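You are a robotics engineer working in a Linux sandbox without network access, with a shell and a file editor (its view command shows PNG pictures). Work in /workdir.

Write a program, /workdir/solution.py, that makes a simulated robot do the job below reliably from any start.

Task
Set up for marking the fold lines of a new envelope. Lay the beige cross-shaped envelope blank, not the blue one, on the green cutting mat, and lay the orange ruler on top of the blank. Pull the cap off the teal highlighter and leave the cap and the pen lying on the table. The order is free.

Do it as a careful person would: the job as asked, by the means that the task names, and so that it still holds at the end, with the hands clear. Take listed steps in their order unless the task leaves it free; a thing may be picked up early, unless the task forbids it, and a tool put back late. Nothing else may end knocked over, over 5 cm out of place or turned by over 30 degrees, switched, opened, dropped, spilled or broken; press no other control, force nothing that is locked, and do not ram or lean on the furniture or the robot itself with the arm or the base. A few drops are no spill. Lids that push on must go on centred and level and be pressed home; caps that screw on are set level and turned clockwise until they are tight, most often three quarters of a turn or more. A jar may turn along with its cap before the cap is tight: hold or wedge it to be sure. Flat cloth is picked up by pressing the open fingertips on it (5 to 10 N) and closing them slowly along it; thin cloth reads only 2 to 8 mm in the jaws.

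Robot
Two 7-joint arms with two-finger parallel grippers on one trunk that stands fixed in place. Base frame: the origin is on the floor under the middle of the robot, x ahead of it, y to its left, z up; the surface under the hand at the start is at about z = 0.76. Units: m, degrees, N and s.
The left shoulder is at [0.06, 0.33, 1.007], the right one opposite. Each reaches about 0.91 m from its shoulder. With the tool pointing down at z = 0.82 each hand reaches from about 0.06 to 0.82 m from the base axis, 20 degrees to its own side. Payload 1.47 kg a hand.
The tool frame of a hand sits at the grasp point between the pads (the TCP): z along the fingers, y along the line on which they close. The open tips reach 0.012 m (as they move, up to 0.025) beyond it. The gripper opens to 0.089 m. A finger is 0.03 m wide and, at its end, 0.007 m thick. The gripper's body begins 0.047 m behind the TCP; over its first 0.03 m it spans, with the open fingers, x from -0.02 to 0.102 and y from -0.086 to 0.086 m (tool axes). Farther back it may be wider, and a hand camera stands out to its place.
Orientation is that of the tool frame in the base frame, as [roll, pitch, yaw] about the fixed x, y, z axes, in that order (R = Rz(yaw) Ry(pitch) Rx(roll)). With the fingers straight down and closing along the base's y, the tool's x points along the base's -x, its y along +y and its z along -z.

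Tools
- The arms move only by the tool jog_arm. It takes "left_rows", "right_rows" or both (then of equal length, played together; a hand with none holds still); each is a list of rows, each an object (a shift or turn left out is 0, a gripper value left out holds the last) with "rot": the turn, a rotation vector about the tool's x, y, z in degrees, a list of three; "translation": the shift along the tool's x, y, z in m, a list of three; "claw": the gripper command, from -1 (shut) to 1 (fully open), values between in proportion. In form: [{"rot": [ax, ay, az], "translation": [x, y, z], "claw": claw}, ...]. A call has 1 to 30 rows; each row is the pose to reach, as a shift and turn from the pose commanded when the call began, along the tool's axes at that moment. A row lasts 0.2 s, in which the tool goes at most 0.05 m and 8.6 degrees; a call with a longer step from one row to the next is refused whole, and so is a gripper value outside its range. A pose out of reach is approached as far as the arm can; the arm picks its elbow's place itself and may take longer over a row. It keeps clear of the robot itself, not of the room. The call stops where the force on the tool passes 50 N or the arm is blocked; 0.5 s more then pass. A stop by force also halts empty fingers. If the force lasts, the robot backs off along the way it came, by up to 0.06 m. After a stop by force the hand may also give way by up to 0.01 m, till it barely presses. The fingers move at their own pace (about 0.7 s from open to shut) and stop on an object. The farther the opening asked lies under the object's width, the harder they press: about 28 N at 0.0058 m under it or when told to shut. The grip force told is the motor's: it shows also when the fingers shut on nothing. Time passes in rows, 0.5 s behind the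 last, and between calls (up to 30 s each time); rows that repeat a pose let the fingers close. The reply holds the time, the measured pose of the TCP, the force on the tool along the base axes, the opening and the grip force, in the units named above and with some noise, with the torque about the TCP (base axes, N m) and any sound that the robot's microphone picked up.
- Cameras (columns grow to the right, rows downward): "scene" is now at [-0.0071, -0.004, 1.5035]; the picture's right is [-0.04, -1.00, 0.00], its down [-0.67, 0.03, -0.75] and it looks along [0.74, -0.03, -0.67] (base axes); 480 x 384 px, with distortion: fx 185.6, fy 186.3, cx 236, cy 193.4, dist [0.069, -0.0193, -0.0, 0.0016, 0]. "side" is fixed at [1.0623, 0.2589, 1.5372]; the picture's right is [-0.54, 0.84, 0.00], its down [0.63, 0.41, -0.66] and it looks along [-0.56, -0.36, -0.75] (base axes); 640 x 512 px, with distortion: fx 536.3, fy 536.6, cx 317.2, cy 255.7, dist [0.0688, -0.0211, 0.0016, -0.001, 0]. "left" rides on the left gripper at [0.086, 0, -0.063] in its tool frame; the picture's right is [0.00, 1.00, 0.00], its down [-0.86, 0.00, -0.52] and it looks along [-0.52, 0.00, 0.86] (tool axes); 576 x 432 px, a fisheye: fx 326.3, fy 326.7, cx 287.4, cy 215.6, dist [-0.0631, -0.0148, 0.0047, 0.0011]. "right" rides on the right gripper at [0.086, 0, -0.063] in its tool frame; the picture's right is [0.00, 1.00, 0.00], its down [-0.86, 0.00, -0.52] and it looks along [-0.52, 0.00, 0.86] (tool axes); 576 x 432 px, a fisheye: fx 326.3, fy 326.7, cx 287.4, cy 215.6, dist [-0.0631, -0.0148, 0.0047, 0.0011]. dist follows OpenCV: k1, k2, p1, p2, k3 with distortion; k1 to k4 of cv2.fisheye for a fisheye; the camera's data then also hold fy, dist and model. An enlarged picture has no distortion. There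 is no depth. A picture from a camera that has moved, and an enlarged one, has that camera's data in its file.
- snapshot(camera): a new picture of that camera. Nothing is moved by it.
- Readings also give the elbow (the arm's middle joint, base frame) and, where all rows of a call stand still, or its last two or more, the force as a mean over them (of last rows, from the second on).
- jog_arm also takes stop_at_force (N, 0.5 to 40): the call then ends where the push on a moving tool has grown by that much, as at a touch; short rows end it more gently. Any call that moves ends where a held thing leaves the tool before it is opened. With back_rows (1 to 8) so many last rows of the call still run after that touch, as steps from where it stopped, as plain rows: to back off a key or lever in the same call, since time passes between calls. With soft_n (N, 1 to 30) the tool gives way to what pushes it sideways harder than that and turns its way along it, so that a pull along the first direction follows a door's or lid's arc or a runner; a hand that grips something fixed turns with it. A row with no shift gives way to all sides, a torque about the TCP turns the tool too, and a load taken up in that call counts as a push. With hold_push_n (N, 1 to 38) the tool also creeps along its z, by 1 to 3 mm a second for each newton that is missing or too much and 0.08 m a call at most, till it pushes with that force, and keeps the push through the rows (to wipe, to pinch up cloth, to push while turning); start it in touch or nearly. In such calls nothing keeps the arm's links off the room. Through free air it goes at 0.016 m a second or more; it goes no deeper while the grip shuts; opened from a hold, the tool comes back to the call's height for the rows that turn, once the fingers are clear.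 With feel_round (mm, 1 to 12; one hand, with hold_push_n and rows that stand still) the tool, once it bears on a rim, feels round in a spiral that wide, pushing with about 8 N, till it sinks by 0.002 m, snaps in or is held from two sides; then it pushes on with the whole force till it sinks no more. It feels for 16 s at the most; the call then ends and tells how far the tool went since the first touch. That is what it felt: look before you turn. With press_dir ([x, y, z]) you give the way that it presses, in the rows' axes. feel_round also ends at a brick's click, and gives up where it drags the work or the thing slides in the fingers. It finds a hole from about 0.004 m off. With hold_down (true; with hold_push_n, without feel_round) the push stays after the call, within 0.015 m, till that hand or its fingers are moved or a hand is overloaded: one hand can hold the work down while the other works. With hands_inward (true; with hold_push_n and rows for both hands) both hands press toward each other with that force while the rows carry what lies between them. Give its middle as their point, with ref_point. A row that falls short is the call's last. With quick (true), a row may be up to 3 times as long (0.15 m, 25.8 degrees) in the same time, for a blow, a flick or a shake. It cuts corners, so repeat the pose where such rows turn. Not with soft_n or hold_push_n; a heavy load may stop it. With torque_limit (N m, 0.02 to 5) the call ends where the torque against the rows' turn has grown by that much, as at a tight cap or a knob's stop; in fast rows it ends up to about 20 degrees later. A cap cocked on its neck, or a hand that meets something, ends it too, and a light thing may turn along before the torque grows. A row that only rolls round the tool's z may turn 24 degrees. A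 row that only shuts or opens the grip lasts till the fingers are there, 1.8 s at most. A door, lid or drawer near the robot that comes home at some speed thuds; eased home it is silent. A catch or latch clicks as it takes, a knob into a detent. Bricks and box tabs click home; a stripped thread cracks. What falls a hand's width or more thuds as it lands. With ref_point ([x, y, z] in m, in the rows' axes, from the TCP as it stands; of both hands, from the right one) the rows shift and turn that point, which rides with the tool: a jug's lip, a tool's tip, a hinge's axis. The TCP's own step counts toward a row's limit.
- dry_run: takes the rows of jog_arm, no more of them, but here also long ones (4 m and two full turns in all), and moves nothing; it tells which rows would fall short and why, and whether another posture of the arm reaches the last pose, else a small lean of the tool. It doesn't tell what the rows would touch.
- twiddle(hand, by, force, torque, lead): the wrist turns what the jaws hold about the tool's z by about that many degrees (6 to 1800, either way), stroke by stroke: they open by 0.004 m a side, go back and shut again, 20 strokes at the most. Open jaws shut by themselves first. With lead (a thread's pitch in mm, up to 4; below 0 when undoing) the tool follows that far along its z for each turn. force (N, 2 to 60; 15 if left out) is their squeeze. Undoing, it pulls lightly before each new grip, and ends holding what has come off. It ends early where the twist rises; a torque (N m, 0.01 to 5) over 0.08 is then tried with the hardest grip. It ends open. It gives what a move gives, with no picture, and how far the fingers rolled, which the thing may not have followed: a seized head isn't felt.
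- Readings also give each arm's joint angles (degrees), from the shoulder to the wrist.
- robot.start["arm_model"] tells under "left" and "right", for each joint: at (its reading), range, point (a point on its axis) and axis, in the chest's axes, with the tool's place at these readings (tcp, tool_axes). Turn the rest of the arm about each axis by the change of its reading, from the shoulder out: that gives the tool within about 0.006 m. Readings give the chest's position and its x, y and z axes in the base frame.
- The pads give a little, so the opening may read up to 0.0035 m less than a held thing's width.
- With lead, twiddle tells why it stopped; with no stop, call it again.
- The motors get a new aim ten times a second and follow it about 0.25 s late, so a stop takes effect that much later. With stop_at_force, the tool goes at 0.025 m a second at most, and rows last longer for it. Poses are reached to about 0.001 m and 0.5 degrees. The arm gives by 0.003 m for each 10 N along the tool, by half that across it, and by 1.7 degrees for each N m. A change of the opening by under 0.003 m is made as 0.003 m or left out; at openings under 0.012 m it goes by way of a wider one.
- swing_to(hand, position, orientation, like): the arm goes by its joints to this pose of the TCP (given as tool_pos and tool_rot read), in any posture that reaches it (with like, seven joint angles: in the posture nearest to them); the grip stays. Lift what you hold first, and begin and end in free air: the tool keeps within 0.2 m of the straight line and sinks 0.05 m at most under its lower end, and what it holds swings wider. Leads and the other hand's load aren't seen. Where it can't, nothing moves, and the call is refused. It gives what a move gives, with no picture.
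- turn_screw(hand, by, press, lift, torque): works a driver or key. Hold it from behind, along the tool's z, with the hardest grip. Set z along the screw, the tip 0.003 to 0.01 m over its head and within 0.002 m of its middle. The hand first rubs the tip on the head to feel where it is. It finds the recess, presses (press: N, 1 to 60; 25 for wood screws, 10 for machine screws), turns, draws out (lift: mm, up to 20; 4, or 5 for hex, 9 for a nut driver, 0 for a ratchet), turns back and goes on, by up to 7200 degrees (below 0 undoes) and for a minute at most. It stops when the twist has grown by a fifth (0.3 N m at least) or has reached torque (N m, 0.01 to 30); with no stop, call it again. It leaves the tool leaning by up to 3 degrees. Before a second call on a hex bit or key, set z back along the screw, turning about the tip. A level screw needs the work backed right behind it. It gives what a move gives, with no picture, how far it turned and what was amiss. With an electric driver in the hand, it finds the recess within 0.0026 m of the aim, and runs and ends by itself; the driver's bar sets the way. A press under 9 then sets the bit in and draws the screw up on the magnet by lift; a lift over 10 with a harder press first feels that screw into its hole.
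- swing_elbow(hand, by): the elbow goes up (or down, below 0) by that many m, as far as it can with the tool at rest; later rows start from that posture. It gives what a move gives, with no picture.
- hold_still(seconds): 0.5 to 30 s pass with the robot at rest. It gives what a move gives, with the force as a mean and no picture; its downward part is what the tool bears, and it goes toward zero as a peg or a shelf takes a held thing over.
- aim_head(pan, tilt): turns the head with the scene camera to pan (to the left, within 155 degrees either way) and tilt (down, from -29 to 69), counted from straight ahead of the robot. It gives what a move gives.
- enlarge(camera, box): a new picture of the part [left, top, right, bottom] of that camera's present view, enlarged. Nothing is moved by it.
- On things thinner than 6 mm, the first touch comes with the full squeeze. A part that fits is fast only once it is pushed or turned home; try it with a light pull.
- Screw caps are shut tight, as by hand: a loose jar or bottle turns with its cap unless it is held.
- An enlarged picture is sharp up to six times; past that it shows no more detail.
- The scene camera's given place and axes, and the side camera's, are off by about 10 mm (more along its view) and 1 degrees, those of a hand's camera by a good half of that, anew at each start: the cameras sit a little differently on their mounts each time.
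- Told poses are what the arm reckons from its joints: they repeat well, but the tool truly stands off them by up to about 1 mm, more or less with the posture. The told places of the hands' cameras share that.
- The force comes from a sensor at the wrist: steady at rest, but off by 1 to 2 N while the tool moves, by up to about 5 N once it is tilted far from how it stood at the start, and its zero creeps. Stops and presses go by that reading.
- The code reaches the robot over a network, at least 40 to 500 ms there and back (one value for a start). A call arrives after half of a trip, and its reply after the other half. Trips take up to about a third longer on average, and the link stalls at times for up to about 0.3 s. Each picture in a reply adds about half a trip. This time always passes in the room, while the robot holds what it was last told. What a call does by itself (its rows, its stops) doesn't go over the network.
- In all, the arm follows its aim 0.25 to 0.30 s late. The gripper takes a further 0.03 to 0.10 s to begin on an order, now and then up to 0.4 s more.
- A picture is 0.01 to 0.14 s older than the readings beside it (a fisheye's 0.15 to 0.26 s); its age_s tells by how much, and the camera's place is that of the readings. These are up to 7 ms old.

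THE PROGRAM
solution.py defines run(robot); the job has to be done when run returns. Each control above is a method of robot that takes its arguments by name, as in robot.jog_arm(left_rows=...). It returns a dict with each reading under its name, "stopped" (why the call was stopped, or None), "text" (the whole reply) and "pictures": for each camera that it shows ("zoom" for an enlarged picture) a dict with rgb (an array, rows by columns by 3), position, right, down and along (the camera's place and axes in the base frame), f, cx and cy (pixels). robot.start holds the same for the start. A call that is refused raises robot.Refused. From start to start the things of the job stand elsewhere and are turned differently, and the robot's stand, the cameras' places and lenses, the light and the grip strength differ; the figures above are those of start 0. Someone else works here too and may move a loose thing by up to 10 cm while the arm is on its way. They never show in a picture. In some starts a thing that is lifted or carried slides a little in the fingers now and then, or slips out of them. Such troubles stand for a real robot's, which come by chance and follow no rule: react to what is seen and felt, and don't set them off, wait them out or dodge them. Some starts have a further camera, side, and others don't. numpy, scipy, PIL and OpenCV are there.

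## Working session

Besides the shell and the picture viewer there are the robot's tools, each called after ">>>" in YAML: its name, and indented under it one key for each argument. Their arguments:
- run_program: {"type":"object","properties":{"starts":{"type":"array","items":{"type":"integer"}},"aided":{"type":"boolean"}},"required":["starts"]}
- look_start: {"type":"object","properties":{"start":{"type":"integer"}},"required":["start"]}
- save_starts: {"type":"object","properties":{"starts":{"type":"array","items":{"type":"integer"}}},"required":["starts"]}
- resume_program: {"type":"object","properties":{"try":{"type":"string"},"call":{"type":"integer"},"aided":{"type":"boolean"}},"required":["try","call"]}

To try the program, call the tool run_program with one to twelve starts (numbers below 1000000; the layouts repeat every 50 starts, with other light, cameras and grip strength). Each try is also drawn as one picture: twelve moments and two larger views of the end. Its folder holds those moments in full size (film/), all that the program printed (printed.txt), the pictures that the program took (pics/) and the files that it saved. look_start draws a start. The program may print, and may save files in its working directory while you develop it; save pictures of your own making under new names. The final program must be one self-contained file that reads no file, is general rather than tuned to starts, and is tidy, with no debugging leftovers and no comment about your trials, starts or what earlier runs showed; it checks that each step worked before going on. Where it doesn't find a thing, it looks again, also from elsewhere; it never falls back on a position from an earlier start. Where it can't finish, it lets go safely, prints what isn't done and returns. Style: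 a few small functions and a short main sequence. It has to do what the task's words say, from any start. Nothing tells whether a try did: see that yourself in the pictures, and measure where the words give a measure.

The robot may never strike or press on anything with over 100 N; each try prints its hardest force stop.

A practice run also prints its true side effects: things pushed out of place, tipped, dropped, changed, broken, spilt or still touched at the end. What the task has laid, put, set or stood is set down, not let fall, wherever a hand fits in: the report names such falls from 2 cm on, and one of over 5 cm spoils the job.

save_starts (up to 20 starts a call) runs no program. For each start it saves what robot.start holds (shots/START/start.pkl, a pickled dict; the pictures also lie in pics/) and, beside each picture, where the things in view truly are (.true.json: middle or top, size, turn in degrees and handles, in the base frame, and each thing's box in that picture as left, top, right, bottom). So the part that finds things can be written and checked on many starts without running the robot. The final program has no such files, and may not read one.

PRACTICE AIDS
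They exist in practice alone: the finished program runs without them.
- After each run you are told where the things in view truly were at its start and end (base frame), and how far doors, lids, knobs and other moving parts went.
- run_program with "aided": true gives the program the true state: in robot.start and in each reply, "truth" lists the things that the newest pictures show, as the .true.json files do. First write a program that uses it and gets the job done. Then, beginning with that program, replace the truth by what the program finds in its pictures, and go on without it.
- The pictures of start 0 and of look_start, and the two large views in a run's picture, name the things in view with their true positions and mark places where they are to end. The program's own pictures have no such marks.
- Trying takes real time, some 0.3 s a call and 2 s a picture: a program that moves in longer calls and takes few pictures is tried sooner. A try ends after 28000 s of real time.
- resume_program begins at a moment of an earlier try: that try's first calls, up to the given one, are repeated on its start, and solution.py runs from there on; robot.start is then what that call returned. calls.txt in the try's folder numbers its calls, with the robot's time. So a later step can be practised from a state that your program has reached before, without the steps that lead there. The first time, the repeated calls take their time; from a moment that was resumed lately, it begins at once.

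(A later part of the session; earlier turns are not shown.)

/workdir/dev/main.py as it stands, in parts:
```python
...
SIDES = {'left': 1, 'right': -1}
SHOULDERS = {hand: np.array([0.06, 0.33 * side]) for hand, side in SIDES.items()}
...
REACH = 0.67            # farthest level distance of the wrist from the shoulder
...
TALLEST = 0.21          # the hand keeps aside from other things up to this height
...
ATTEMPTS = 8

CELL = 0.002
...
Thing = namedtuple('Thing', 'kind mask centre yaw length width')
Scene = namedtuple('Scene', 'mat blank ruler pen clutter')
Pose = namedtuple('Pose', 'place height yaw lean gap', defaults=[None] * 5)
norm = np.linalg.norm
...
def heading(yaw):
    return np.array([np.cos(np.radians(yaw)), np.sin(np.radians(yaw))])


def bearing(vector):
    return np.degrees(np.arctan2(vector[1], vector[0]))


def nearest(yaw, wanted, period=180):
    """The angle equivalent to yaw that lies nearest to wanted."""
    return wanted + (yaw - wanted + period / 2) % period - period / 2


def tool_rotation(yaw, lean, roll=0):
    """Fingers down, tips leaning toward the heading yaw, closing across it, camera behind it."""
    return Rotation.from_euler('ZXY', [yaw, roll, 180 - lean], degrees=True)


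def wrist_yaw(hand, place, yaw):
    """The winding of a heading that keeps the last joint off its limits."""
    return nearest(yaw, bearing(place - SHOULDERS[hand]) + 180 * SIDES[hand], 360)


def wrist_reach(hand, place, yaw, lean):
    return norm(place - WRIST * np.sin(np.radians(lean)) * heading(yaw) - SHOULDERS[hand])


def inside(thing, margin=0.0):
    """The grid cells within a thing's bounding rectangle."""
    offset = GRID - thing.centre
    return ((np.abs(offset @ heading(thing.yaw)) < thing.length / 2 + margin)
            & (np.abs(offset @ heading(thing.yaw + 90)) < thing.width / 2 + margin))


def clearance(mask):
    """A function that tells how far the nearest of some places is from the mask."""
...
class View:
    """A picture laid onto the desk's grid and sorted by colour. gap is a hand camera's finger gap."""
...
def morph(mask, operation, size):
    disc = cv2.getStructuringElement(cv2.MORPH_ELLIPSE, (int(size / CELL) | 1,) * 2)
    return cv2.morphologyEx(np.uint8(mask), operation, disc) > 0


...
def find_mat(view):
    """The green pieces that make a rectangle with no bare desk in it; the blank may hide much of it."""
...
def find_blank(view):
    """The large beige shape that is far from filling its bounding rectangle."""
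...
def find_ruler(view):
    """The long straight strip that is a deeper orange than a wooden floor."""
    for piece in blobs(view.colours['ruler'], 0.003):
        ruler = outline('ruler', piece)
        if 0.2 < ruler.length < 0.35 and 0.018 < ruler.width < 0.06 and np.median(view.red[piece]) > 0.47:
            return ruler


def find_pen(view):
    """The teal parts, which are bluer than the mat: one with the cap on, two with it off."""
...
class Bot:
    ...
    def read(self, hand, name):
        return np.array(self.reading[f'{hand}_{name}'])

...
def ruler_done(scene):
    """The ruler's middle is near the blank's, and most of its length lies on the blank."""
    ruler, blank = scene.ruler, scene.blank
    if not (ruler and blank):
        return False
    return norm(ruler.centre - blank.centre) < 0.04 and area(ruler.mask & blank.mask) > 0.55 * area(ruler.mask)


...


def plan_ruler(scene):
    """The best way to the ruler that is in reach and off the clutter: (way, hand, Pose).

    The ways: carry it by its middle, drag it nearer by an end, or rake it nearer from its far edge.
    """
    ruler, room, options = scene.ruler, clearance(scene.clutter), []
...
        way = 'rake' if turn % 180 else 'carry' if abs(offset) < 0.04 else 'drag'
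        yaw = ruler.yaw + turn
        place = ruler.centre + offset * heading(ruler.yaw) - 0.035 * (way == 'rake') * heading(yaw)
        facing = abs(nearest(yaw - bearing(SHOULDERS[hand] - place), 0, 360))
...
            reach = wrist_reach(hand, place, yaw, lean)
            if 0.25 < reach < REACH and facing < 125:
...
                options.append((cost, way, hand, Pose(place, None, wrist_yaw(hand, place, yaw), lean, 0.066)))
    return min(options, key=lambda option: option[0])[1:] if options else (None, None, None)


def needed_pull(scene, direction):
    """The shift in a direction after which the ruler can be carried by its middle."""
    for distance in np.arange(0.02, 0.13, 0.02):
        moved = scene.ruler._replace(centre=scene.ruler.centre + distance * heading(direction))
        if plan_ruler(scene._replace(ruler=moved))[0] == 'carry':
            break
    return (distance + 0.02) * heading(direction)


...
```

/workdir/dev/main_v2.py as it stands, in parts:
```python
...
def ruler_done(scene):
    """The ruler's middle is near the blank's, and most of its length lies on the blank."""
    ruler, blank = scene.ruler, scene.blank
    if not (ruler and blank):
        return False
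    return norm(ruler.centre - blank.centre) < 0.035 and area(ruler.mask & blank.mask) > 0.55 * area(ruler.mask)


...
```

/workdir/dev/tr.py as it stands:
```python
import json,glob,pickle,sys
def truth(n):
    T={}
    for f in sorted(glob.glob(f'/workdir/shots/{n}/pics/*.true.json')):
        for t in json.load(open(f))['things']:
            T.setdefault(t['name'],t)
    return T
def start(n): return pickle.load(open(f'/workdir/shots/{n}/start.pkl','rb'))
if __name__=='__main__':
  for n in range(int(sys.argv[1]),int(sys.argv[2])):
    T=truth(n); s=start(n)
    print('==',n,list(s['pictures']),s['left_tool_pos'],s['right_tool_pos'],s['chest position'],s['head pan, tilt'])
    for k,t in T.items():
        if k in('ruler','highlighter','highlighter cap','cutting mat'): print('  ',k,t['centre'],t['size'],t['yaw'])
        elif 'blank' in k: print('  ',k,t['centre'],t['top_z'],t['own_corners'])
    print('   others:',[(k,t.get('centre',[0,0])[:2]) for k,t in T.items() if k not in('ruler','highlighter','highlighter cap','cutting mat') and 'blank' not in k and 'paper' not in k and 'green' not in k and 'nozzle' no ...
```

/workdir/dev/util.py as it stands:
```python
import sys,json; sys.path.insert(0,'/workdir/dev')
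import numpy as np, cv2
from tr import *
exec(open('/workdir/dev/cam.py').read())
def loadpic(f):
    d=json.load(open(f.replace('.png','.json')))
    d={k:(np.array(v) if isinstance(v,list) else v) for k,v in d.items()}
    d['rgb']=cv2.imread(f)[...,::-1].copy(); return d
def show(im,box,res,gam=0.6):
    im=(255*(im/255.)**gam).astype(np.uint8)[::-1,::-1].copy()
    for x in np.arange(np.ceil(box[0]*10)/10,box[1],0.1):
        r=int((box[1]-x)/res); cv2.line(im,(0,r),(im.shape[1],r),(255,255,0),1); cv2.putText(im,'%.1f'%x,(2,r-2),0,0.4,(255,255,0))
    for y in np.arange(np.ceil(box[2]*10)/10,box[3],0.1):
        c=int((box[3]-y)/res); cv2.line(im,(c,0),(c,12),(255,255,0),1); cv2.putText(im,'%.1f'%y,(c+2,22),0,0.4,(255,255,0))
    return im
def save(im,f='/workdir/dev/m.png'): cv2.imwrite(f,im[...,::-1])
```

>>> run_program:
  starts: [36,23,21,28,27,14]
  aided: true

```text
start 36: the program ran to its end; ended at 129 s after 79 calls; force stops 0; side effects: none; picture: runs/028_start36/film.png
truly, at the start (base frame, m): envelope blank middle [0.454, 0.367, 0.761], its own corners [[0.325, 0.438, 0.76], [0.307, 0.354, 0.76], [0.592, 0.3, 0.765], [0.607, 0.372, 0.765]], 100% lying open; green mat top [0.45, 0.101, 0.762], turned 0.0 degrees; ruler middle [0.775, 0.056, 0.761], turned -76.0 degrees; highlighter middle [0.42, -0.13, 0.768], turned -89.0 degrees; highlighter cap middle [0.419, -0.083, 0.769], turned 91.0 degrees; cutting mat middle [0.45, 0.1, 0.761], turned 0.0 degrees; glue nozzle middle [0.733, -0.24, 0.935], turned to 0.0 degrees (shut 0.0, open 180.0); long thin paper wedge middle [0.697, 0.269, 0.76], its own corners [[0.653, 0.292, 0.76], [0.649, 0.279, 0.76], [0.744, 0.251, 0.76], [0.743, 0.255, 0.76]], 100% lying open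; long wide paper wedge middle [0.71, 0.276, 0.76], its own corners [[0.666, 0.308, 0.761], [0.653, 0.294, 0.76], [0.76, 0.251, 0.761], [0.666, 0.308, 0.761]], 100% lying open; right table drawer middle [0.437, -0.27, 0.664], slid to 0.0 (shut 0.0, open 0.31); finished envelope middle [0.617, -0.341, 0.761], its own corners [[0.505, -0.306, 0.76], [0.511, -0.392, 0.76], [0.594, -0.38, 0.761], [0.589, -0.306, 0.761]], 52% lying open; glue bottle middle [0.733, -0.24, 0.842], turned -90.0 degrees; paper scrap middle [0.731, 0.272, 0.76], its own corners [[0.725, 0.276, 0.76], [0.725, 0.276, 0.76], [0.733, 0.267, 0.76], [0.733, 0.278, 0.76]], 100% lying open; paper strip middle [0.731, 0.284, 0.76], its own corners [[0.703, 0.284, 0.76], [0.703, 0.284, 0.76], [0.754, 0.284, 0.76], [0.738, 0.291, 0.76]], 100% lying open; paper strip middle [0.736, 0.316, 0.76], its own corners [[0.716, 0.333, 0.76], [0.743, 0.292, 0.76], [0.758, 0.301, 0.76], [0.727, 0.339, 0.76]], 100% lying open; left table drawer middle [0.437, 0.47, 0.664], slid to 0.0 (shut 0.0, open 0.31)
truly, at the end (base frame, m): envelope blank middle [0.444, 0.103, 0.763], its own corners [[0.303, 0.147, 0.763], [0.302, 0.061, 0.763], [0.593, 0.066, 0.763], [0.593, 0.14, 0.763]], 100% lying open; green mat top [0.45, 0.101, 0.762], turned 0.0 degrees; ruler middle [0.47, 0.104, 0.764], turned 0.0 degrees; highlighter middle [0.423, -0.192, 0.768], turned -89.0 degrees; left table drawer middle [0.437, 0.47, 0.664], slid to 0.0 (shut 0.0, open 0.31); invitation card middle [0.62, -0.49, 0.76], its own corners [[0.573, -0.436, 0.76], [0.563, -0.533, 0.76], [0.666, -0.544, 0.76], [0.677, -0.447, 0.76]], 100% lying open; finished envelope middle [0.617, -0.341, 0.761], its own corners [[0.505, -0.306, 0.76], [0.511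, -0.392, 0.76], [0.594, -0.38, 0.761], [0.589, -0.306, 0.761]], 52% lying open; blank paper label middle [0.63, -0.6, 0.76], its own corners [[0.597, -0.612, 0.76], [0.656, -0.623, 0.76], [0.662, -0.588, 0.76], [0.603, -0.578, 0.76]], 100% lying open; letter middle [0.66, 0.6, 0.76], its own corners [[0.551, 0.643, 0.76], [0.56, 0.538, 0.76], [0.769, 0.557, 0.76], [0.76, 0.661, 0.76]], 100% lying open; right table drawer middle [0.437, -0.27, 0.664], slid to 0.0 (shut 0.0, open 0.31); glue nozzle middle [0.733, -0.24, 0.935], turned to 0.0 degrees (shut 0.0, open 180.0)
truly, parts that move: glue nozzle turns from 0 (shut) to 180 (open) degrees: 0 at the start, 0 to 0 on the way, 0 at the end; right table drawer slides from 0 (shut) to 310 (open) mm: 0 at the start, 0 to 0 on the way, 0 at the end; left table drawer slides from 0 (shut) to 310 (open) mm: 0 at the start, 0 to 0 on the way, 0 at the end

t8 m429,110,0 b438,368,-12 r739,68,-77 p404,-106,-90
 m[30, 0]e[9, 9]  land {'l': ([-15, 23], 78, 0)} b[24, -2]e[8, -1] b[22, 0]e[5, 1]
t38 m429,110,0 b405,235,0 r738,68,-77 p404,-106,-90
  land {'l': ([-17, -69], 90, 0)} b[18, -8]e[2, -1] b[18, -12]e[2, -5]
t58 m429,110,0 b428,114,0 r739,68,-77 p404,-105,-90
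  land {'l': ([-7, 29], 103, -20)} r[30, 10]e[-6, 22] r[30, 16]e[-6, 28] pinch 10s 5.1 b[20, -10]e[4, 1]
t100 m429,110,0 b427,113,0 r451,114,0 p404,-106,-90
  land {'l': ([0, 47], 270, 20), 'r': ([0, -47], -270, 20)} p[16, -12]e[0, 3] p[20, -18]e[4, -3]
t127 m429,110,0 b427,113,0 r451,114,0 p406,-190,-89 p404,-69,-87
All done.

start 23: the program ran to its end; ended at 132 s after 79 calls; force stops 0; side effects: none; picture: runs/028_start23/film.png
truly, at the start (base frame, m): envelope blank middle [0.454, 0.267, 0.761], its own corners [[0.325, 0.338, 0.76], [0.307, 0.254, 0.76], [0.592, 0.2, 0.765], [0.607, 0.272, 0.765]], 100% lying open; green mat top [0.45, 0.001, 0.762], turned 0.0 degrees; ruler middle [0.848, -0.112, 0.761], turned -15.0 degrees; highlighter middle [0.42, -0.23, 0.768], turned -89.0 degrees; glue nozzle middle [0.733, -0.34, 0.935], turned to 0.0 degrees (shut 0.0, open 180.0); cutting mat middle [0.45, 0.0, 0.761], turned 0.0 degrees; highlighter cap middle [0.419, -0.183, 0.769], turned 91.0 degrees; glue bottle middle [0.733, -0.34, 0.842], turned -90.0 degrees; finished envelope middle [0.617, -0.441, 0.761], its own corners [[0.505, -0.406, 0.76], [0.511, -0.492, 0.76], [0.594, -0.48, 0.761], [0.589, -0.406, 0.761]], 52% lying open; long thin paper wedge middle [0.697, 0.169, 0.76], its own corners [[0.653, 0.192, 0.76], [0.649, 0.179, 0.76], [0.744, 0.151, 0.76], [0.743, 0.155, 0.76]], 100% lying open; long wide paper wedge middle [0.71, 0.176, 0.76], its own corners [[0.666, 0.208, 0.761], [0.653, 0.194, 0.76], [0.76, 0.151, 0.761], [0.666, 0.208, 0.761]], 100% lying open; right table drawer middle [0.437, -0.37, 0.664], slid to 0.0 (shut 0.0, open 0.31); paper scrap middle [0.731, 0.172, 0.76], its own corners [[0.725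, 0.176, 0.76], [0.725, 0.176, 0.76], [0.733, 0.167, 0.76], [0.733, 0.178, 0.76]], 100% lying open; paper scrap middle [0.729, 0.192, 0.76], its own corners [[0.722, 0.196, 0.76], [0.714, 0.187, 0.76], [0.74, 0.193, 0.76], [0.74, 0.193, 0.76]], 100% lying open; paper strip middle [0.731, 0.184, 0.76], its own corners [[0.703, 0.184, 0.76], [0.703, 0.184, 0.76], [0.754, 0.184, 0.76], [0.738, 0.191, 0.76]], 100% lying open; paper strip middle [0.736, 0.216, 0.76], its own corners [[0.716, 0.233, 0.76], [0.743, 0.192, 0.76], [0.758, 0.201, 0.76], [0.727, 0.239, 0.76]], 100% lying open
truly, at the end (base frame, m): envelope blank middle [0.446, -0.001, 0.763], its own corners [[0.303, 0.042, 0.763], [0.304, -0.045, 0.763], [0.594, -0.037, 0.763], [0.594, 0.037, 0.763]], 100% lying open; green mat top [0.45, 0.0, 0.762], turned 0.0 degrees; ruler middle [0.451, -0.001, 0.764], turned 1.0 degrees; highlighter middle [0.418, -0.292, 0.768], turned -91.0 degrees; finished envelope middle [0.617, -0.441, 0.761], its own corners [[0.505, -0.406, 0.76], [0.511, -0.492, 0.76], [0.594, -0.48, 0.761], [0.589, -0.406, 0.761]], 52% lying open; right table drawer middle [0.437, -0.37, 0.664], slid to 0.0 (shut 0.0, open 0.31); left table drawer middle [0.437, 0.37, 0.664], slid to 0.0 (shut 0.0, open 0.31); invitation card middle [0.62, -0.59, 0.76], its own corners [[0.573, -0.536, 0.76], [0.563, -0.633, 0.76], [0.666, -0.644, 0.76], [0.677, -0.547, 0.76]], 100% lying open; letter middle [0.66, 0.5, 0.76], its own corners [[0.551, 0.543, 0.76], [0.56, 0.438, 0.76], [0.769, 0.457, 0.76], [0.76, 0.561, 0.76]], 100% lying open; highlighter cap middle [0.416, -0.184, 0.769], turned 91.0 degrees; glue nozzle middle [0.733, -0.34, 0.935], turned to 0.0 degrees (shut 0.0, open 180.0); blank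 paper label middle [0.63, -0.7, 0.76], its own corners [[0.597, -0.712, 0.76], [0.656, -0.723, 0.76], [0.662, -0.688, 0.76], [0.603, -0.678, 0.76]], 100% lying open; glue bottle middle [0.733, -0.34, 0.842], turned -90.0 degrees
truly, parts that move: glue nozzle turns from 0 (shut) to 180 (open) degrees: 0 at the start, 0 to 0 on the way, 0 at the end; right table drawer slides from 0 (shut) to 310 (open) mm: 0 at the start, 0 to 0 on the way, 0 at the end; left table drawer slides from 0 (shut) to 310 (open) mm: 0 at the start, 0 to 0 on the way, 0 at the end; ink pad lid turns from 0 (shut) to 125 (open) degrees: -0 at the start, -0 to -0 on the way, -0 at the end

t8 m442,-7,0 b451,258,-12 r833,-119,-15 p413,-229,-89
 m[16, 14]e[8, 6]  land {'l': ([-15, 25], 78, 0)} b[12, 10]e[9, 1] b[12, 10]e[9, 1]
t39 m442,-8,0 b416,123,-1 r833,-119,-15 p413,-229,-89
  land {'l': ([-20, -68], 89, 0)} b[10, 8]e[6, 0] b[10, 6]e[7, -2]
t61 m442,-7,0 b440,-7,1 r833,-119,-15 p413,-229,-89
  land {'r': ([0, 0], -195, -40)} r[18, 4]e[3, -3] r[14, 6]e[-1, -1] pinch 10s 8.7 b[16, 6]e[10, -2]
t102 m441,-7,0 b439,-7,0 r443,-9,1 p413,-229,-89
  land {'l': ([-1, 48], 271, 20), 'r': ([1, -48], -269, 20)} p[4, 6]e[-3, -2] p[4, 10]e[-3, 2]
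t130 m442,-7,0 b439,-7,0 r443,-9,1 p409,-315,-89 p410,-191,-81
All done.

start 21: the program ran to its end; ended at 170 s after 92 calls; force stops 0; side effects: none; picture: runs/028_start21/film.png
truly, at the start (base frame, m): envelope blank middle [0.454, 0.267, 0.761], its own corners [[0.325, 0.338, 0.76], [0.307, 0.254, 0.76], [0.592, 0.2, 0.765], [0.607, 0.272, 0.765]], 100% lying open; green mat top [0.45, 0.001, 0.762], turned 0.0 degrees; ruler middle [0.776, -0.203, 0.761], turned 13.0 degrees; highlighter middle [0.42, -0.23, 0.768], turned -89.0 degrees; highlighter cap middle [0.419, -0.183, 0.769], turned 91.0 degrees; glue nozzle middle [0.733, -0.34, 0.935], turned to 0.0 degrees (shut 0.0, open 180.0); cutting mat middle [0.45, 0.0, 0.761], turned 0.0 degrees; finished envelope middle [0.617, -0.441, 0.761], its own corners [[0.505, -0.406, 0.76], [0.511, -0.492, 0.76], [0.594, -0.48, 0.761], [0.589, -0.406, 0.761]], 52% lying open; glue bottle middle [0.733, -0.34, 0.842], turned -90.0 degrees; right table drawer middle [0.437, -0.37, 0.664], slid to 0.0 (shut 0.0, open 0.31); long thin paper wedge middle [0.697, 0.169, 0.76], its own corners [[0.653, 0.192, 0.76], [0.649, 0.179, 0.76], [0.744, 0.151, 0.76], [0.743, 0.155, 0.76]], 100% lying open; long wide paper wedge middle [0.71, 0.176, 0.76], its own corners [[0.666, 0.208, 0.761], [0.653, 0.194, 0.76], [0.76, 0.151, 0.761], [0.666, 0.208, 0.761]], 100% lying open; paper scrap middle [0.729, 0.192, 0.76], its own corners [[0.722, 0.196, 0.76], [0.714, 0.187, 0.76], [0.74, 0.193, 0.76], [0.74, 0.193, 0.76]], 100% lying open; paper strip middle [0.731, 0.184, 0.76], its own corners [[0.703, 0.184, 0.76], [0.703, 0.184, 0.76], [0.754, 0.184, 0.76], [0.738, 0.191, 0.76]], 100% lying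 open; paper strip middle [0.736, 0.216, 0.76], its own corners [[0.716, 0.233, 0.76], [0.743, 0.192, 0.76], [0.758, 0.201, 0.76], [0.727, 0.239, 0.76]], 100% lying open; invitation card middle [0.62, -0.59, 0.76], its own corners [[0.573, -0.536, 0.76], [0.563, -0.633, 0.76], [0.666, -0.644, 0.76], [0.677, -0.547, 0.76]], 100% lying open
truly, at the end (base frame, m): envelope blank middle [0.443, -0.007, 0.763], its own corners [[0.301, 0.036, 0.763], [0.302, -0.05, 0.763], [0.592, -0.043, 0.763], [0.592, 0.031, 0.763]], 100% lying open; green mat top [0.45, 0.0, 0.762], turned 0.0 degrees; ruler middle [0.449, -0.009, 0.764], turned 0.0 degrees; highlighter middle [0.42, -0.293, 0.768], turned -92.0 degrees; finished envelope middle [0.617, -0.441, 0.761], its own corners [[0.505, -0.406, 0.76], [0.511, -0.492, 0.76], [0.594, -0.48, 0.761], [0.589, -0.406, 0.761]], 52% lying open; left table drawer middle [0.437, 0.37, 0.664], slid to 0.0 (shut 0.0, open 0.31); right table drawer middle [0.437, -0.37, 0.664], slid to 0.0 (shut 0.0, open 0.31); invitation card middle [0.62, -0.59, 0.76], its own corners [[0.573, -0.536, 0.76], [0.563, -0.633, 0.76], [0.666, -0.644, 0.76], [0.677, -0.547, 0.76]], 100% lying open; glue nozzle middle [0.714, -0.368, 0.935], turned to 0.0 degrees (shut 0.0, open 180.0); letter middle [0.66, 0.5, 0.76], its own corners [[0.551, 0.543, 0.76], [0.56, 0.438, 0.76], [0.769, 0.457, 0.76], [0.76, 0.561, 0.76]], 100% lying open; highlighter cap middle [0.42, -0.184, 0.769], turned 89.0 degrees; glue bottle middle [0.714, -0.368, 0.842], turned -72.0 degrees; blank paper label middle [0.63, -0.7, 0.76], its own corners [[0.597, -0.712, 0.76], [0.656, -0.723, 0.76], [0.662, -0.688, 0.76], [0.603, -0.678, 0.76]], 100% lying open
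truly, parts that move: glue nozzle turns from 0 (shut) to 180 (open) degrees: 0 at the start, 0 to 0 on the way, 0 at the end; right table drawer slides from 0 (shut) to 310 (open) mm: 0 at the start, 0 to 0 on the way, 0 at the end; left table drawer slides from 0 (shut) to 310 (open) mm: 0 at the start, 0 to 0 on the way, 0 at the end; ink pad lid turns from 0 (shut) to 125 (open) degrees: -0 at the start, -0 to -0 on the way, -0 at the end

t8 m460,-8,-1 b474,260,-12 r792,-217,12 p428,-232,90
 m[-6, 6]e[4, -3]  land {'l': ([-16, 24], 78, 0)} b[-16, 4]e[4, -3] b[-16, 0]e[3, -7]
t42 m460,-10,0 b435,125,-2 r792,-217,12 p428,-232,90
  land {'l': ([-21, -68], 88, 0)} b[-14, 4]e[1, -3] b[-14, 2]e[1, -5]
t67 m460,-8,-1 b458,-12,0 r791,-217,12 p428,-232,89
  land {'r': ([0, 0], -168, -40)} r[-10, 12]e[5, -2] r[6, -58]e[-2, -6]Setback while laying the ruler on the blank: the ruler has moved

t89 m460,-8,-1 b458,-12,0 r813,-285,9 p428,-232,-90
  land {'r': ([0, 0], -171, -40)} r[-8, 14]e[6, -2] r[-16, 12]e[-2, -4] pinch 10s 7.2 b[-2, 4]e[12, -3]
t138 m460,-8,-1 b457,-14,0 r461,-17,-1 p428,-232,89
  land {'l': ([1, 49], 269, 20), 'r': ([-1, -49], -271, 20)} p[-4, 14]e[4, 3] p[-14, 8]e[-6, -3]
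t168 m460,-8,-1 b457,-14,0 r461,-17,-1 p426,-320,87 p429,-194,-89
All done.

start 28: the program ran to its end; ended at 158 s after 80 calls; force stops 0; side effects: none; picture: runs/028_start28/film.png
truly, at the start (base frame, m): envelope blank middle [0.454, 0.267, 0.761], its own corners [[0.325, 0.338, 0.76], [0.307, 0.254, 0.76], [0.592, 0.2, 0.765], [0.607, 0.272, 0.765]], 100% lying open; green mat top [0.45, 0.001, 0.762], turned 0.0 degrees; ruler middle [0.636, -0.066, 0.761], turned -91.0 degrees; highlighter middle [0.42, -0.23, 0.768], turned -89.0 degrees; long thin paper wedge middle [0.697, 0.169, 0.76], its own corners [[0.653, 0.192, 0.76], [0.649, 0.179, 0.76], [0.744, 0.151, 0.76], [0.743, 0.155, 0.76]], 100% lying open; long wide paper wedge middle [0.71, 0.176, 0.76], its own corners [[0.666, 0.208, 0.761], [0.653, 0.194, 0.76], [0.76, 0.151, 0.761], [0.666, 0.208, 0.761]], 100% lying open; paper scrap middle [0.729, 0.192, 0.76], its own corners [[0.722, 0.196, 0.76], [0.714, 0.187, 0.76], [0.74, 0.193, 0.76], [0.74, 0.193, 0.76]], 100% lying open; paper strip middle [0.731, 0.184, 0.76], its own corners [[0.703, 0.184, 0.76], [0.703, 0.184, 0.76], [0.754, 0.184, 0.76], [0.738, 0.191, 0.76]], 100% lying open; paper strip middle [0.736, 0.216, 0.76], its own corners [[0.716, 0.233, 0.76], [0.743, 0.192, 0.76], [0.758, 0.201, 0.76], [0.727, 0.239, 0.76]], 100% lying open; paper scrap middle [0.758, 0.172, 0.76], its own corners [[0.747, 0.174, 0.76], [0.753, 0.166, 0.76], [0.753, 0.166, 0.76], [0.766, 0.174, 0.76]], 100% lying open; short paper wedge middle [0.772, 0.185, 0.76], its own corners [[0.754, 0.198, 0.76], [0.742, 0.187, 0.761], [0.796, 0.177, 0.761], [0.754, 0.198, 0.76]], 100% lying open; chrysanthemum spray middle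 [0.716, 0.276, 0.782], turned -90.0 degrees; paper strip middle [0.779, 0.155, 0.76], its own corners [[0.762, 0.16, 0.76], [0.76, 0.151, 0.76], [0.796, 0.152, 0.76], [0.796, 0.157, 0.76]], 100% lying open; chrysanthemum spray middle [0.737, 0.247, 0.78], turned -90.0 degrees; glue nozzle middle [0.733, -0.34, 0.935], turned to 0.0 degrees (shut 0.0, open 180.0); aster sprig middle [0.802, 0.232, 0.776], turned -90.0 degrees
truly, at the end (base frame, m): envelope blank middle [0.446, 0.0, 0.763], its own corners [[0.304, 0.043, 0.763], [0.304, -0.043, 0.763], [0.594, -0.038, 0.763], [0.595, 0.036, 0.763]], 100% lying open; green mat top [0.45, 0.001, 0.762], turned 0.0 degrees; ruler middle [0.451, -0.001, 0.764], turned 180.0 degrees; highlighter middle [0.421, -0.292, 0.768], turned -89.0 degrees; finished envelope middle [0.617, -0.441, 0.761], its own corners [[0.505, -0.406, 0.76], [0.511, -0.492, 0.76], [0.594, -0.48, 0.761], [0.589, -0.406, 0.761]], 52% lying open; left table drawer middle [0.437, 0.37, 0.664], slid to 0.0 (shut 0.0, open 0.31); right table drawer middle [0.437, -0.37, 0.664], slid to 0.0 (shut 0.0, open 0.31); invitation card middle [0.62, -0.59, 0.76], its own corners [[0.573, -0.536, 0.76], [0.563, -0.633, 0.76], [0.666, -0.644, 0.76], [0.677, -0.547, 0.76]], 100% lying open; letter middle [0.66, 0.5, 0.76], its own corners [[0.551, 0.543, 0.76], [0.56, 0.438, 0.76], [0.769, 0.457, 0.76], [0.76, 0.561, 0.76]], 100% lying open; highlighter cap middle [0.42, -0.184, 0.769], turned 91.0 degrees; glue nozzle middle [0.733, -0.34, 0.935], turned to 0.0 degrees (shut 0.0, open 180.0); blank paper label middle [0.63, -0.7, 0.76], its own corners [[0.597, -0.712, 0.76], [0.656, -0.723, 0.76], [0.662, -0.688, 0.76], [0.603, -0.678, 0.76]], 100% lying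 open; glue bottle middle [0.733, -0.34, 0.842], turned -90.0 degrees
truly, parts that move: glue nozzle turns from 0 (shut) to 180 (open) degrees: 0 at the start, 0 to 0 on the way, 0 at the end; left table drawer slides from 0 (shut) to 310 (open) mm: 0 at the start, 0 to 0 on the way, 0 at the end; right table drawer slides from 0 (shut) to 310 (open) mm: 0 at the start, 0 to 0 on the way, 0 at the end

t8 m466,7,0 b477,275,-11 r654,-60,89 p436,-217,90
 m[-16, -6]e[0, 0]  land {'l': ([-18, 23], 79, 0)} b[-18, -12]e[5, -4] b[-16, -8]e[7, 1]
t44 m466,6,0 b432,142,-1 r654,-60,89 p436,-217,-90
  land {'l': ([-20, -68], 89, 0)} b[-18, -12]e[2, -3] b[-16, -12]e[3, -4]
t68 m466,7,0 b467,5,0 r655,-60,89 p437,-217,-90
  land {'r': ([0, 0], -91, -40)} r[-16, -8]e[3, -2] r[-16, -14]e[3, -8] pinch 12s 7.1 b[-16, -8]e[5, 0]
t122 m466,7,0 b465,7,0 r469,6,0 p436,-217,-90
  land {'l': ([0, 50], 270, 20), 'r': ([0, -50], -270, 20)} p[-14, 4]e[2, 9] p[-16, -4]e[0, 1]
t155 m466,7,0 b465,7,0 r469,6,0 p436,-303,-89 p435,-178,-88
All done.

start 27: the program ran to its end; ended at 136 s after 81 calls; force stops 0; side effects: none; picture: runs/028_start27/film.png
truly, at the start (base frame, m): envelope blank middle [0.504, 0.267, 0.761], its own corners [[0.375, 0.338, 0.76], [0.357, 0.254, 0.76], [0.642, 0.2, 0.765], [0.657, 0.272, 0.765]], 100% lying open; green mat top [0.5, 0.001, 0.762], turned 0.0 degrees; ruler middle [0.765, -0.005, 0.761], turned -47.0 degrees; highlighter middle [0.47, -0.23, 0.768], turned -89.0 degrees; long thin paper wedge middle [0.747, 0.169, 0.76], its own corners [[0.703, 0.192, 0.76], [0.699, 0.179, 0.76], [0.794, 0.151, 0.76], [0.793, 0.155, 0.76]], 100% lying open; highlighter cap middle [0.469, -0.183, 0.769], turned 91.0 degrees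; long wide paper wedge middle [0.76, 0.176, 0.76], its own corners [[0.716, 0.208, 0.761], [0.703, 0.194, 0.76], [0.81, 0.151, 0.761], [0.716, 0.208, 0.761]], 100% lying open; paper scrap middle [0.779, 0.192, 0.76], its own corners [[0.772, 0.196, 0.76], [0.764, 0.187, 0.76], [0.79, 0.193, 0.76], [0.79, 0.193, 0.76]], 100% lying open; paper strip middle [0.781, 0.184, 0.76], its own corners [[0.753, 0.184, 0.76], [0.753, 0.184, 0.76], [0.804, 0.184, 0.76], [0.788, 0.191, 0.76]], 100% lying open; paper strip middle [0.786, 0.216, 0.76], its own corners [[0.766, 0.233, 0.76], [0.793, 0.192, 0.76], [0.808, 0.201, 0.76], [0.777, 0.239, 0.76]], 100% lying open; glue nozzle middle [0.783, -0.34, 0.935], turned to 0.0 degrees (shut 0.0, open 180.0); finished envelope middle [0.667, -0.441, 0.761], its own corners [[0.555, -0.406, 0.76], [0.561, -0.492, 0.76], [0.644, -0.48, 0.761], [0.639, -0.406, 0.761]], 52% lying open; short paper wedge middle [0.822, 0.185, 0.76], its own corners [[0.804, 0.198, 0.76], [0.792, 0.187, 0.761], [0.846, 0.177, 0.761], [0.804, 0.198, 0.76]], 100% lying open; chrysanthemum spray middle [0.766, 0.276, 0.782], turned -90.0 degrees; paper strip middle [0.829, 0.155, 0.76], its own corners [[0.812, 0.16, 0.76], [0.81, 0.151, 0.76], [0.846, 0.152, 0.76], [0.846, 0.157, 0.76]], 100% lying open; right table drawer middle [0.487, -0.37, 0.664], slid to 0.0 (shut 0.0, open 0.31)
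truly, at the end (base frame, m): envelope blank middle [0.494, -0.004, 0.763], its own corners [[0.352, 0.04, 0.763], [0.352, -0.047, 0.763], [0.643, -0.041, 0.763], [0.643, 0.032, 0.763]], 100% lying open; green mat top [0.499, 0.001, 0.762], turned 0.0 degrees; ruler middle [0.504, -0.007, 0.764], turned -2.0 degrees; highlighter middle [0.474, -0.292, 0.768], turned -91.0 degrees; right table drawer middle [0.487, -0.37, 0.664], slid to 0.0 (shut 0.0, open 0.31); left table drawer middle [0.487, 0.37, 0.664], slid to 0.0 (shut 0.0, open 0.31); finished envelope middle [0.667, -0.441, 0.761], its own corners [[0.555, -0.406, 0.76], [0.561, -0.492, 0.76], [0.644, -0.48, 0.761], [0.639, -0.406, 0.761]], 52% lying open; highlighter cap middle [0.473, -0.184, 0.769], turned 91.0 degrees; invitation card middle [0.67, -0.59, 0.76], its own corners [[0.623, -0.536, 0.76], [0.613, -0.633, 0.76], [0.716, -0.644, 0.76], [0.727, -0.547, 0.76]], 100% lying open; letter middle [0.71, 0.5, 0.76], its own corners [[0.601, 0.543, 0.76], [0.61, 0.438, 0.76], [0.819, 0.457, 0.76], [0.81, 0.561, 0.76]], 100% lying open
truly, parts that move: glue nozzle turns from 0 (shut) to 180 (open) degrees: 0 at the start, 0 to 0 on the way, 0 at the end; right table drawer slides from 0 (shut) to 310 (open) mm: 0 at the start, 0 to 0 on the way, 0 at the end; left table drawer slides from 0 (shut) to 310 (open) mm: 0 at the start, 0 to 0 on the way, 0 at the end

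t12 m477,0,0 b485,265,-12 r739,-5,-48 p450,-222,-88
 m[26, 4]e[3, 3]  land {'l': ([-16, 24], 78, 0)} b[20, 2]e[1, 0] b[18, 0]e[-2, -2]
t42 m477,-1,0 b454,132,-1 r739,-5,-48 p450,-222,-88
  land {'l': ([-20, -69], 89, 0)} b[16, 0]e[-4, 1] b[16, -2]e[-4, 0]
t63 m477,0,0 b476,-1,0 r739,-5,-48 p450,-222,-88
  land {'l': ([0, 0], 132, -40)} r[24, -6]e[-2, -6] r[22, -4]e[-4, -4] pinch 9s 6.2 b[32, -6]e[14, -6]
t107 m476,1,1 b474,-3,0 r483,-7,-1 p450,-222,-89
  land {'l': ([-1, 49], 271, 20), 'r': ([1, -49], -269, 20)} p[24, 2]e[4, 1] p[22, -4]e[2, -5]
t134 m475,0,0 b474,-3,0 r483,-7,-1 p453,-309,-89 p452,-185,-90
All done.

start 14: the program ran to its end; ended at 121 s after 80 calls; force stops 0; side effects: none; picture: runs/028_start14/film.png
truly, at the start (base frame, m): envelope blank middle [0.454, 0.317, 0.761], its own corners [[0.325, 0.388, 0.76], [0.307, 0.304, 0.76], [0.592, 0.25, 0.765], [0.607, 0.322, 0.765]], 100% lying open; green mat top [0.45, 0.051, 0.762], turned 0.0 degrees; ruler middle [0.662, -0.18, 0.761], turned 0.0 degrees; highlighter middle [0.42, -0.18, 0.768], turned -89.0 degrees; cutting mat middle [0.45, 0.05, 0.761], turned 0.0 degrees; highlighter cap middle [0.419, -0.133, 0.769], turned 91.0 degrees; glue nozzle middle [0.733, -0.29, 0.935], turned to 0.0 degrees (shut 0.0, open 180.0); long thin paper wedge middle [0.697, 0.219, 0.76], its own corners [[0.653, 0.242, 0.76], [0.649, 0.229, 0.76], [0.744, 0.201, 0.76], [0.743, 0.205, 0.76]], 100% lying open; long wide paper wedge middle [0.71, 0.226, 0.76], its own corners [[0.666, 0.258, 0.761], [0.653, 0.244, 0.76], [0.76, 0.201, 0.761], [0.666, 0.258, 0.761]], 100% lying open; finished envelope middle [0.617, -0.391, 0.761], its own corners [[0.505, -0.356, 0.76], [0.511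, -0.442, 0.76], [0.594, -0.43, 0.761], [0.589, -0.356, 0.761]], 52% lying open; paper strip middle [0.731, 0.234, 0.76], its own corners [[0.703, 0.234, 0.76], [0.703, 0.234, 0.76], [0.754, 0.234, 0.76], [0.738, 0.241, 0.76]], 100% lying open; right table drawer middle [0.437, -0.32, 0.664], slid to 0.0 (shut 0.0, open 0.31); glue bottle middle [0.733, -0.29, 0.842], turned -90.0 degrees; paper strip middle [0.736, 0.266, 0.76], its own corners [[0.716, 0.283, 0.76], [0.743, 0.242, 0.76], [0.758, 0.251, 0.76], [0.727, 0.289, 0.76]], 100% lying open; short paper wedge middle [0.772, 0.235, 0.76], its own corners [[0.754, 0.248, 0.76], [0.742, 0.237, 0.761], [0.796, 0.227, 0.761], [0.754, 0.248, 0.76]], 100% lying open; paper strip middle [0.779, 0.205, 0.76], its own corners [[0.762, 0.21, 0.76], [0.76, 0.201, 0.76], [0.796, 0.202, 0.76], [0.796, 0.207, 0.76]], 100% lying open
truly, at the end (base frame, m): envelope blank middle [0.446, 0.051, 0.763], its own corners [[0.303, 0.091, 0.763], [0.305, 0.005, 0.763], [0.596, 0.019, 0.763], [0.594, 0.092, 0.763]], 100% lying open; green mat top [0.45, 0.051, 0.762], turned 0.0 degrees; ruler middle [0.456, 0.052, 0.764], turned 2.0 degrees; highlighter middle [0.423, -0.242, 0.768], turned -90.0 degrees; left table drawer middle [0.437, 0.42, 0.664], slid to 0.0 (shut 0.0, open 0.31); invitation card middle [0.62, -0.54, 0.76], its own corners [[0.573, -0.486, 0.76], [0.563, -0.583, 0.76], [0.666, -0.594, 0.76], [0.677, -0.497, 0.76]], 100% lying open; finished envelope middle [0.617, -0.391, 0.761], its own corners [[0.505, -0.356, 0.76], [0.511, -0.442, 0.76], [0.594, -0.43, 0.761], [0.589, -0.356, 0.761]], 52% lying open; right table drawer middle [0.437, -0.32, 0.664], slid to 0.0 (shut 0.0, open 0.31); letter middle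 [0.66, 0.55, 0.76], its own corners [[0.551, 0.593, 0.76], [0.56, 0.488, 0.76], [0.769, 0.507, 0.76], [0.76, 0.611, 0.76]], 100% lying open; blank paper label middle [0.63, -0.65, 0.76], its own corners [[0.597, -0.662, 0.76], [0.656, -0.673, 0.76], [0.662, -0.638, 0.76], [0.603, -0.628, 0.76]], 100% lying open; glue nozzle middle [0.733, -0.29, 0.935], turned to 0.0 degrees (shut 0.0, open 180.0); highlighter cap middle [0.42, -0.133, 0.769], turned 91.0 degrees
truly, parts that move: glue nozzle turns from 0 (shut) to 180 (open) degrees: 0 at the start, 0 to 0 on the way, 0 at the end; right table drawer slides from 0 (shut) to 310 (open) mm: 0 at the start, 0 to 0 on the way, 0 at the end; left table drawer slides from 0 (shut) to 310 (open) mm: 0 at the start, 0 to 0 on the way, 0 at the end

t8 m446,64,0 b453,326,-11 r655,-158,1 p423,-154,-88
 m[4, -10]e[0, 3]  land {'l': ([-16, 24], 79, 0)} b[6, -16]e[5, -7] b[6, -12]e[5, -3]
t37 m447,63,1 b414,195,0 r655,-158,1 p423,-154,-88
  land {'l': ([-18, -69], 90, 0)} b[6, -20]e[5, -9] b[4, -20]e[2, -8]
t56 m446,64,1 b446,64,2 r655,-158,1 p422,-154,-88
  land {'r': ([0, 0], -179, -40)} r[24, -22]e[17, 0] r[22, -22]e[15, 0] pinch 9s 6.2 b[28, -14]e[28, 0]
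t92 m447,65,1 b444,66,3 r454,66,3 p422,-154,-89
  land {'l': ([-1, 47], 271, 20), 'r': ([1, -47], -269, 20)} p[-2, -4]e[0, 14] p[-2, -26]e[0, -8]
t120 m447,64,1 b443,66,3 r454,66,3 p426,-239,-90 p421,-118,89
All done.
```

```bash
cd /workdir; cp dev/main.py dev/main_v2.py; python - <<'EOF'
s = open('dev/main.py').read()
def rep(a, b):
    global s
    assert s.count(a) == 1, a
    s = s.replace(a, b)
a = s.index("def plan_ruler(scene):"); b = s.index("def needed_pull(")
s = s[:a] + '''def crowding(room, place, yaw, lean):
    """How far the camera, finger links, body or wrist of a leaning hand would be short of room."""
    sin, cos = np.sin(np.radians(-lean)), np.cos(np.radians(-lean))
    parts = [(0.06 * sin - 0.07 * cos, 0), (0.065 * sin, 0.045), (0.12 * sin, 0.03)]
    parts += [(back, 0.015) for back in np.linspace(0.12 * sin, TALLEST * sin / cos, 5)]
    rim = np.vstack([parts, np.multiply(parts, (1, -1))]) @ [heading(yaw), heading(yaw + 90)]
    return max(0.05 - room(place + rim), 0)


def plan_ruler(scene):
    """The best way to the ruler that is in reach and off the clutter: (way, hand, Pose).

    The ways: carry it by its middle, drag it nearer by an end, or rake it nearer from its far edge.
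    """
    ruler, room, options = scene.ruler, clearance(scene.clutter), []
    for hand, turn, offset in product(SIDES, (0, 90, 180, 270), np.arange(-9, 10) * 0.015):
        way = 'rake' if turn % 180 else 'carry' if abs(offset) < 0.04 else 'drag'
        yaw = ruler.yaw + turn
        place = ruler.centre + offset * heading(ruler.yaw) - 0.035 * (way == 'rake') * heading(yaw)
        facing = abs(nearest(yaw - bearing(SHOULDERS[hand] - place), 0, 360))
        for rank, lean in enumerate(LEANS[way]):
            reach = wrist_reach(hand, place, yaw, lean)
            if 0.25 < reach < REACH and facing < 125:
                cost = (20 * crowding(room, place, yaw, lean) + abs(offset) + 0.1 * reach + 0.02 * rank
                        + {'carry': 0, 'drag': 0.05, 'rake': 0.15}[way])
                options.append((cost, way, hand, Pose(place, None, wrist_yaw(hand, place, yaw), lean, 0.066)))
    return min(options, key=lambda option: option[0])[1:] if options else (None, None, None)


''' + s[b:]
rep("ATTEMPTS = 8\n", "LEANS = {'carry': (-40, -20), 'drag': (-40, -20, -52), 'rake': (-35, -45, -55)}\nATTEMPTS = 8\n")
rep("norm(ruler.centre - blank.centre) < 0.035", "norm(ruler.centre - blank.centre) < 0.04")
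open('dev/main.py', 'w').write(s)
EOF
python dev/t4.py
cat > dev/t6.py <<'EOF'
import sys,glob,importlib; sys.path.insert(0,'/workdir/dev')
from vis import *
f=sorted(glob.glob('/workdir/runs/016_start8/pics/*zoom.png'))
v=View(loadpic(f[2])); th=[find_mat(v),find_blank(v),find_ruler(v)]+find_pen(v)
cl=morph(morph(v.bright, cv2.MORPH_CLOSE, 0.008), cv2.MORPH_OPEN, 0.024)
for t in th: cl&=~inside(t,.008)
M0=np.array([.411,-.015])+[.006,-.004]
# hand as points (tool axes) with radii; bottle as a box and a nozzle
H=[(0,s*.04,z,.012) for s in(-1,1) for z in(.01,-.02)]+[(0,s*.057,-.06,.02) for s in(-1,1)]+[(0,s*.025,z,.037) for s in(-1,1) for z in(-.09,-.12)]
H+=[(.08,0,-.07,.025)]+[(0,0,z,.047) for z in(-.15,-.18,-.21,-.25)]
H=np.array(H)
def gap(p,B):
    P=tool_rotation(p.yaw,p.lean).apply(H[:,:3])+[*p.place,.027]
    def box(c,h): return (norm(np.maximum(np.abs(P-c)-h,0),axis=1)-H[:,3]).min()
    return min(box([*B,.07],[.0185,.0385,.07]),box([*B,.16],[.012,.012,.025]))
rng=np.random.default_rng(0); cases=[]
while len(cases)<150:
    T=truth(rng.integers(40)); M=np.array(T['green mat']['top'][:2]) if 'green mat' in T else np.array(T['cutting mat']['centre'][:2])
    c=np.array(T['ruler']['centre'][:2])+rng.uniform(.06,.1)*heading(rng.uniform(0,360)); y=nearest(T['ruler']['yaw'],0)
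    pts=c-M+np.outer(np.linspace(-.155,.155,30),heading(y))
    if (norm(np.maximum(np.abs(pts-[.283,-.34])-[.0185,.0385],0),axis=1)).min()<.02 or (np.abs(pts)<[.165,.125]).all(1).any(): continue
    cases.append((M,c,y))
for name in sys.argv[1:]:
    m=importlib.import_module(name); res=[]; bad=[]
    for M,c,y in cases:
        cm=np.roll(cl,np.round((M-M0)/CELL).astype(int),(0,1)); r=Thing('ruler',None,c,y,.31,.028); g=1; seq=''
        for k in range(6):
            sc=Scene(None,None,r,None,cm); way,h,p=m.plan_ruler(sc)
            if not way: seq+='!'; break
            g=min(g,gap(p,M+[.283,-.34])); seq+=way[0]
            if way=='carry': break
            r=r._replace(centre=r.centre+m.needed_pull(sc,p.yaw if way=='rake' else bearing(M-r.centre)))
        res.append((g,seq))
        if g<.008 or seq[-1]!='c' or len(seq)>3: bad.append((M.round(2).tolist(),(c-M).round(2).tolist(),round(y),seq,round(float(g),3)))
    print(name,Counter(s for _,s in res)); print(*bad,sep='\n')
EOF
time python dev/t6.py main_v2 main
```

```text
0 [ 0.19 -0.1 ] -88 rake-r o0.01 y-178 l-45 b0.23 pull0.14 > carry-r o0.00 y-88 l-40 b0.12
1 [ 0.26 -0.05] -70 rake-r o0.00 y-159 l-45 b0.28 pull0.06 > carry-l o0.02 y110 l-40 b0.28
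5 [ 0.23 -0.05] -87 rake-r o0.02 y-176 l-55 b0.27 pull0.12 > carry-r o0.00 y-87 l-40 b0.14
13 [ 0.29 -0.07] 73 rake-l o-0.00 y163 l-55 b0.26 pull0.06 > carry-r o0.00 y-107 l-40 b0.13
34 [ 0.25 -0.07] 86 rake-r o-0.00 y-184 l-35 b0.27 pull0.04 > carry-r o0.00 y-93 l-40 b0.12
36 [ 0.27 -0.06] -76 rake-l o-0.00 y194 l-45 b0.28 pull0.06 > carry-l o0.00 y104 l-40 b0.28
main_v2 Counter({'c': 92, 'rc': 29, 'dc': 24, '!': 4, 'rrc': 1})
([0.45, 0.05], [0.44, -0.01], -87, '!', 1.0)
([0.45, 0.1], [0.3, -0.24], -6, 'c', -0.008)
([0.5, 0.0], [0.41, -0.05], -88, '!', 1.0)
([0.45, 0.05], [0.29, -0.22], 23, 'c', -0.002)
([0.45, 0.05], [0.29, -0.26], 23, 'dc', 0.0)
([0.45, 0.1], [0.41, -0.22], 21, 'c', -0.013)
([0.45, 0.0], [0.48, -0.09], -15, '!', 1.0)
([0.5, 0.05], [0.4, -0.25], -5, 'c', -0.003)
([0.45, 0.05], [0.19, -0.3], 23, 'c', 0.007)
([0.5, 0.05], [0.41, -0.26], -5, 'dc', -0.017)
([0.5, 0.0], [0.41, -0.03], -88, '!', 1.0)
([0.45, 0.05], [0.3, -0.22], 17, 'c', -0.009)
([0.45, 0.0], [0.27, -0.24], 13, 'c', 0.002)
([0.45, 0.05], [0.2, -0.3], 23, 'c', 0.003)
([0.45, 0.1], [0.34, -0.23], 21, 'c', -0.015)
([0.45, 0.05], [0.32, -0.21], 17, 'c', 0.006)
([0.4, 0.1], [0.3, -0.23], 14, 'c', -0.013)
main Counter({'c': 96, 'rc': 29, 'dc': 21, '!': 3, 'rrc': 1})
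([0.4, 0.1], [0.29, -0.27], 14, 'c', -0.012)
([0.4, 0.05], [0.33, -0.24], -20, 'c', 0.006)
([0.45, 0.05], [0.27, -0.26], 17, 'c', -0.008)
([0.45, 0.05], [0.26, -0.26], 23, 'c', 0.002)
([0.45, 0.0], [0.32, -0.27], 13, 'dc', -0.001)
([0.45, 0.05], [0.44, -0.01], -87, '!', 1.0)
([0.5, 0.05], [0.26, -0.24], -5, 'c', 0.006)
([0.45, 0.1], [0.3, -0.24], -6, 'c', 0.005)
([0.5, 0.0], [0.41, -0.05], -88, '!', 1.0)
([0.45, 0.05], [0.29, -0.22], 23, 'c', 0.0)
([0.45, 0.05], [0.29, -0.26], 23, 'dc', 0.0)
([0.45, 0.1], [0.41, -0.22], 21, 'c', -0.007)
([0.5, 0.05], [0.27, -0.24], -5, 'c', 0.004)
([0.45, 0.0], [0.24, -0.27], 0, 'c', 0.006)
([0.45, 0.05], [0.19, -0.3], 23, 'rc', 0.007)
([0.5, 0.05], [0.41, -0.26], -5, 'dc', -0.0)
([0.5, 0.0], [0.41, -0.03], -88, '!', 1.0)
([0.45, 0.05], [0.3, -0.22], 17, 'c', -0.005)
([0.45, 0.0], [0.27, -0.24], 13, 'c', 0.002)
([0.45, 0.0], [0.28, -0.25], 13, 'c', -0.004)
([0.45, 0.05], [0.2, -0.3], 23, 'c', 0.005)
([0.45, 0.1], [0.34, -0.23], 21, 'dc', -0.008)
([0.4, 0.1], [0.3, -0.23], 14, 'c', -0.002)
real	0m6.407s
user	0m6.516s
sys	0m0.096s
```

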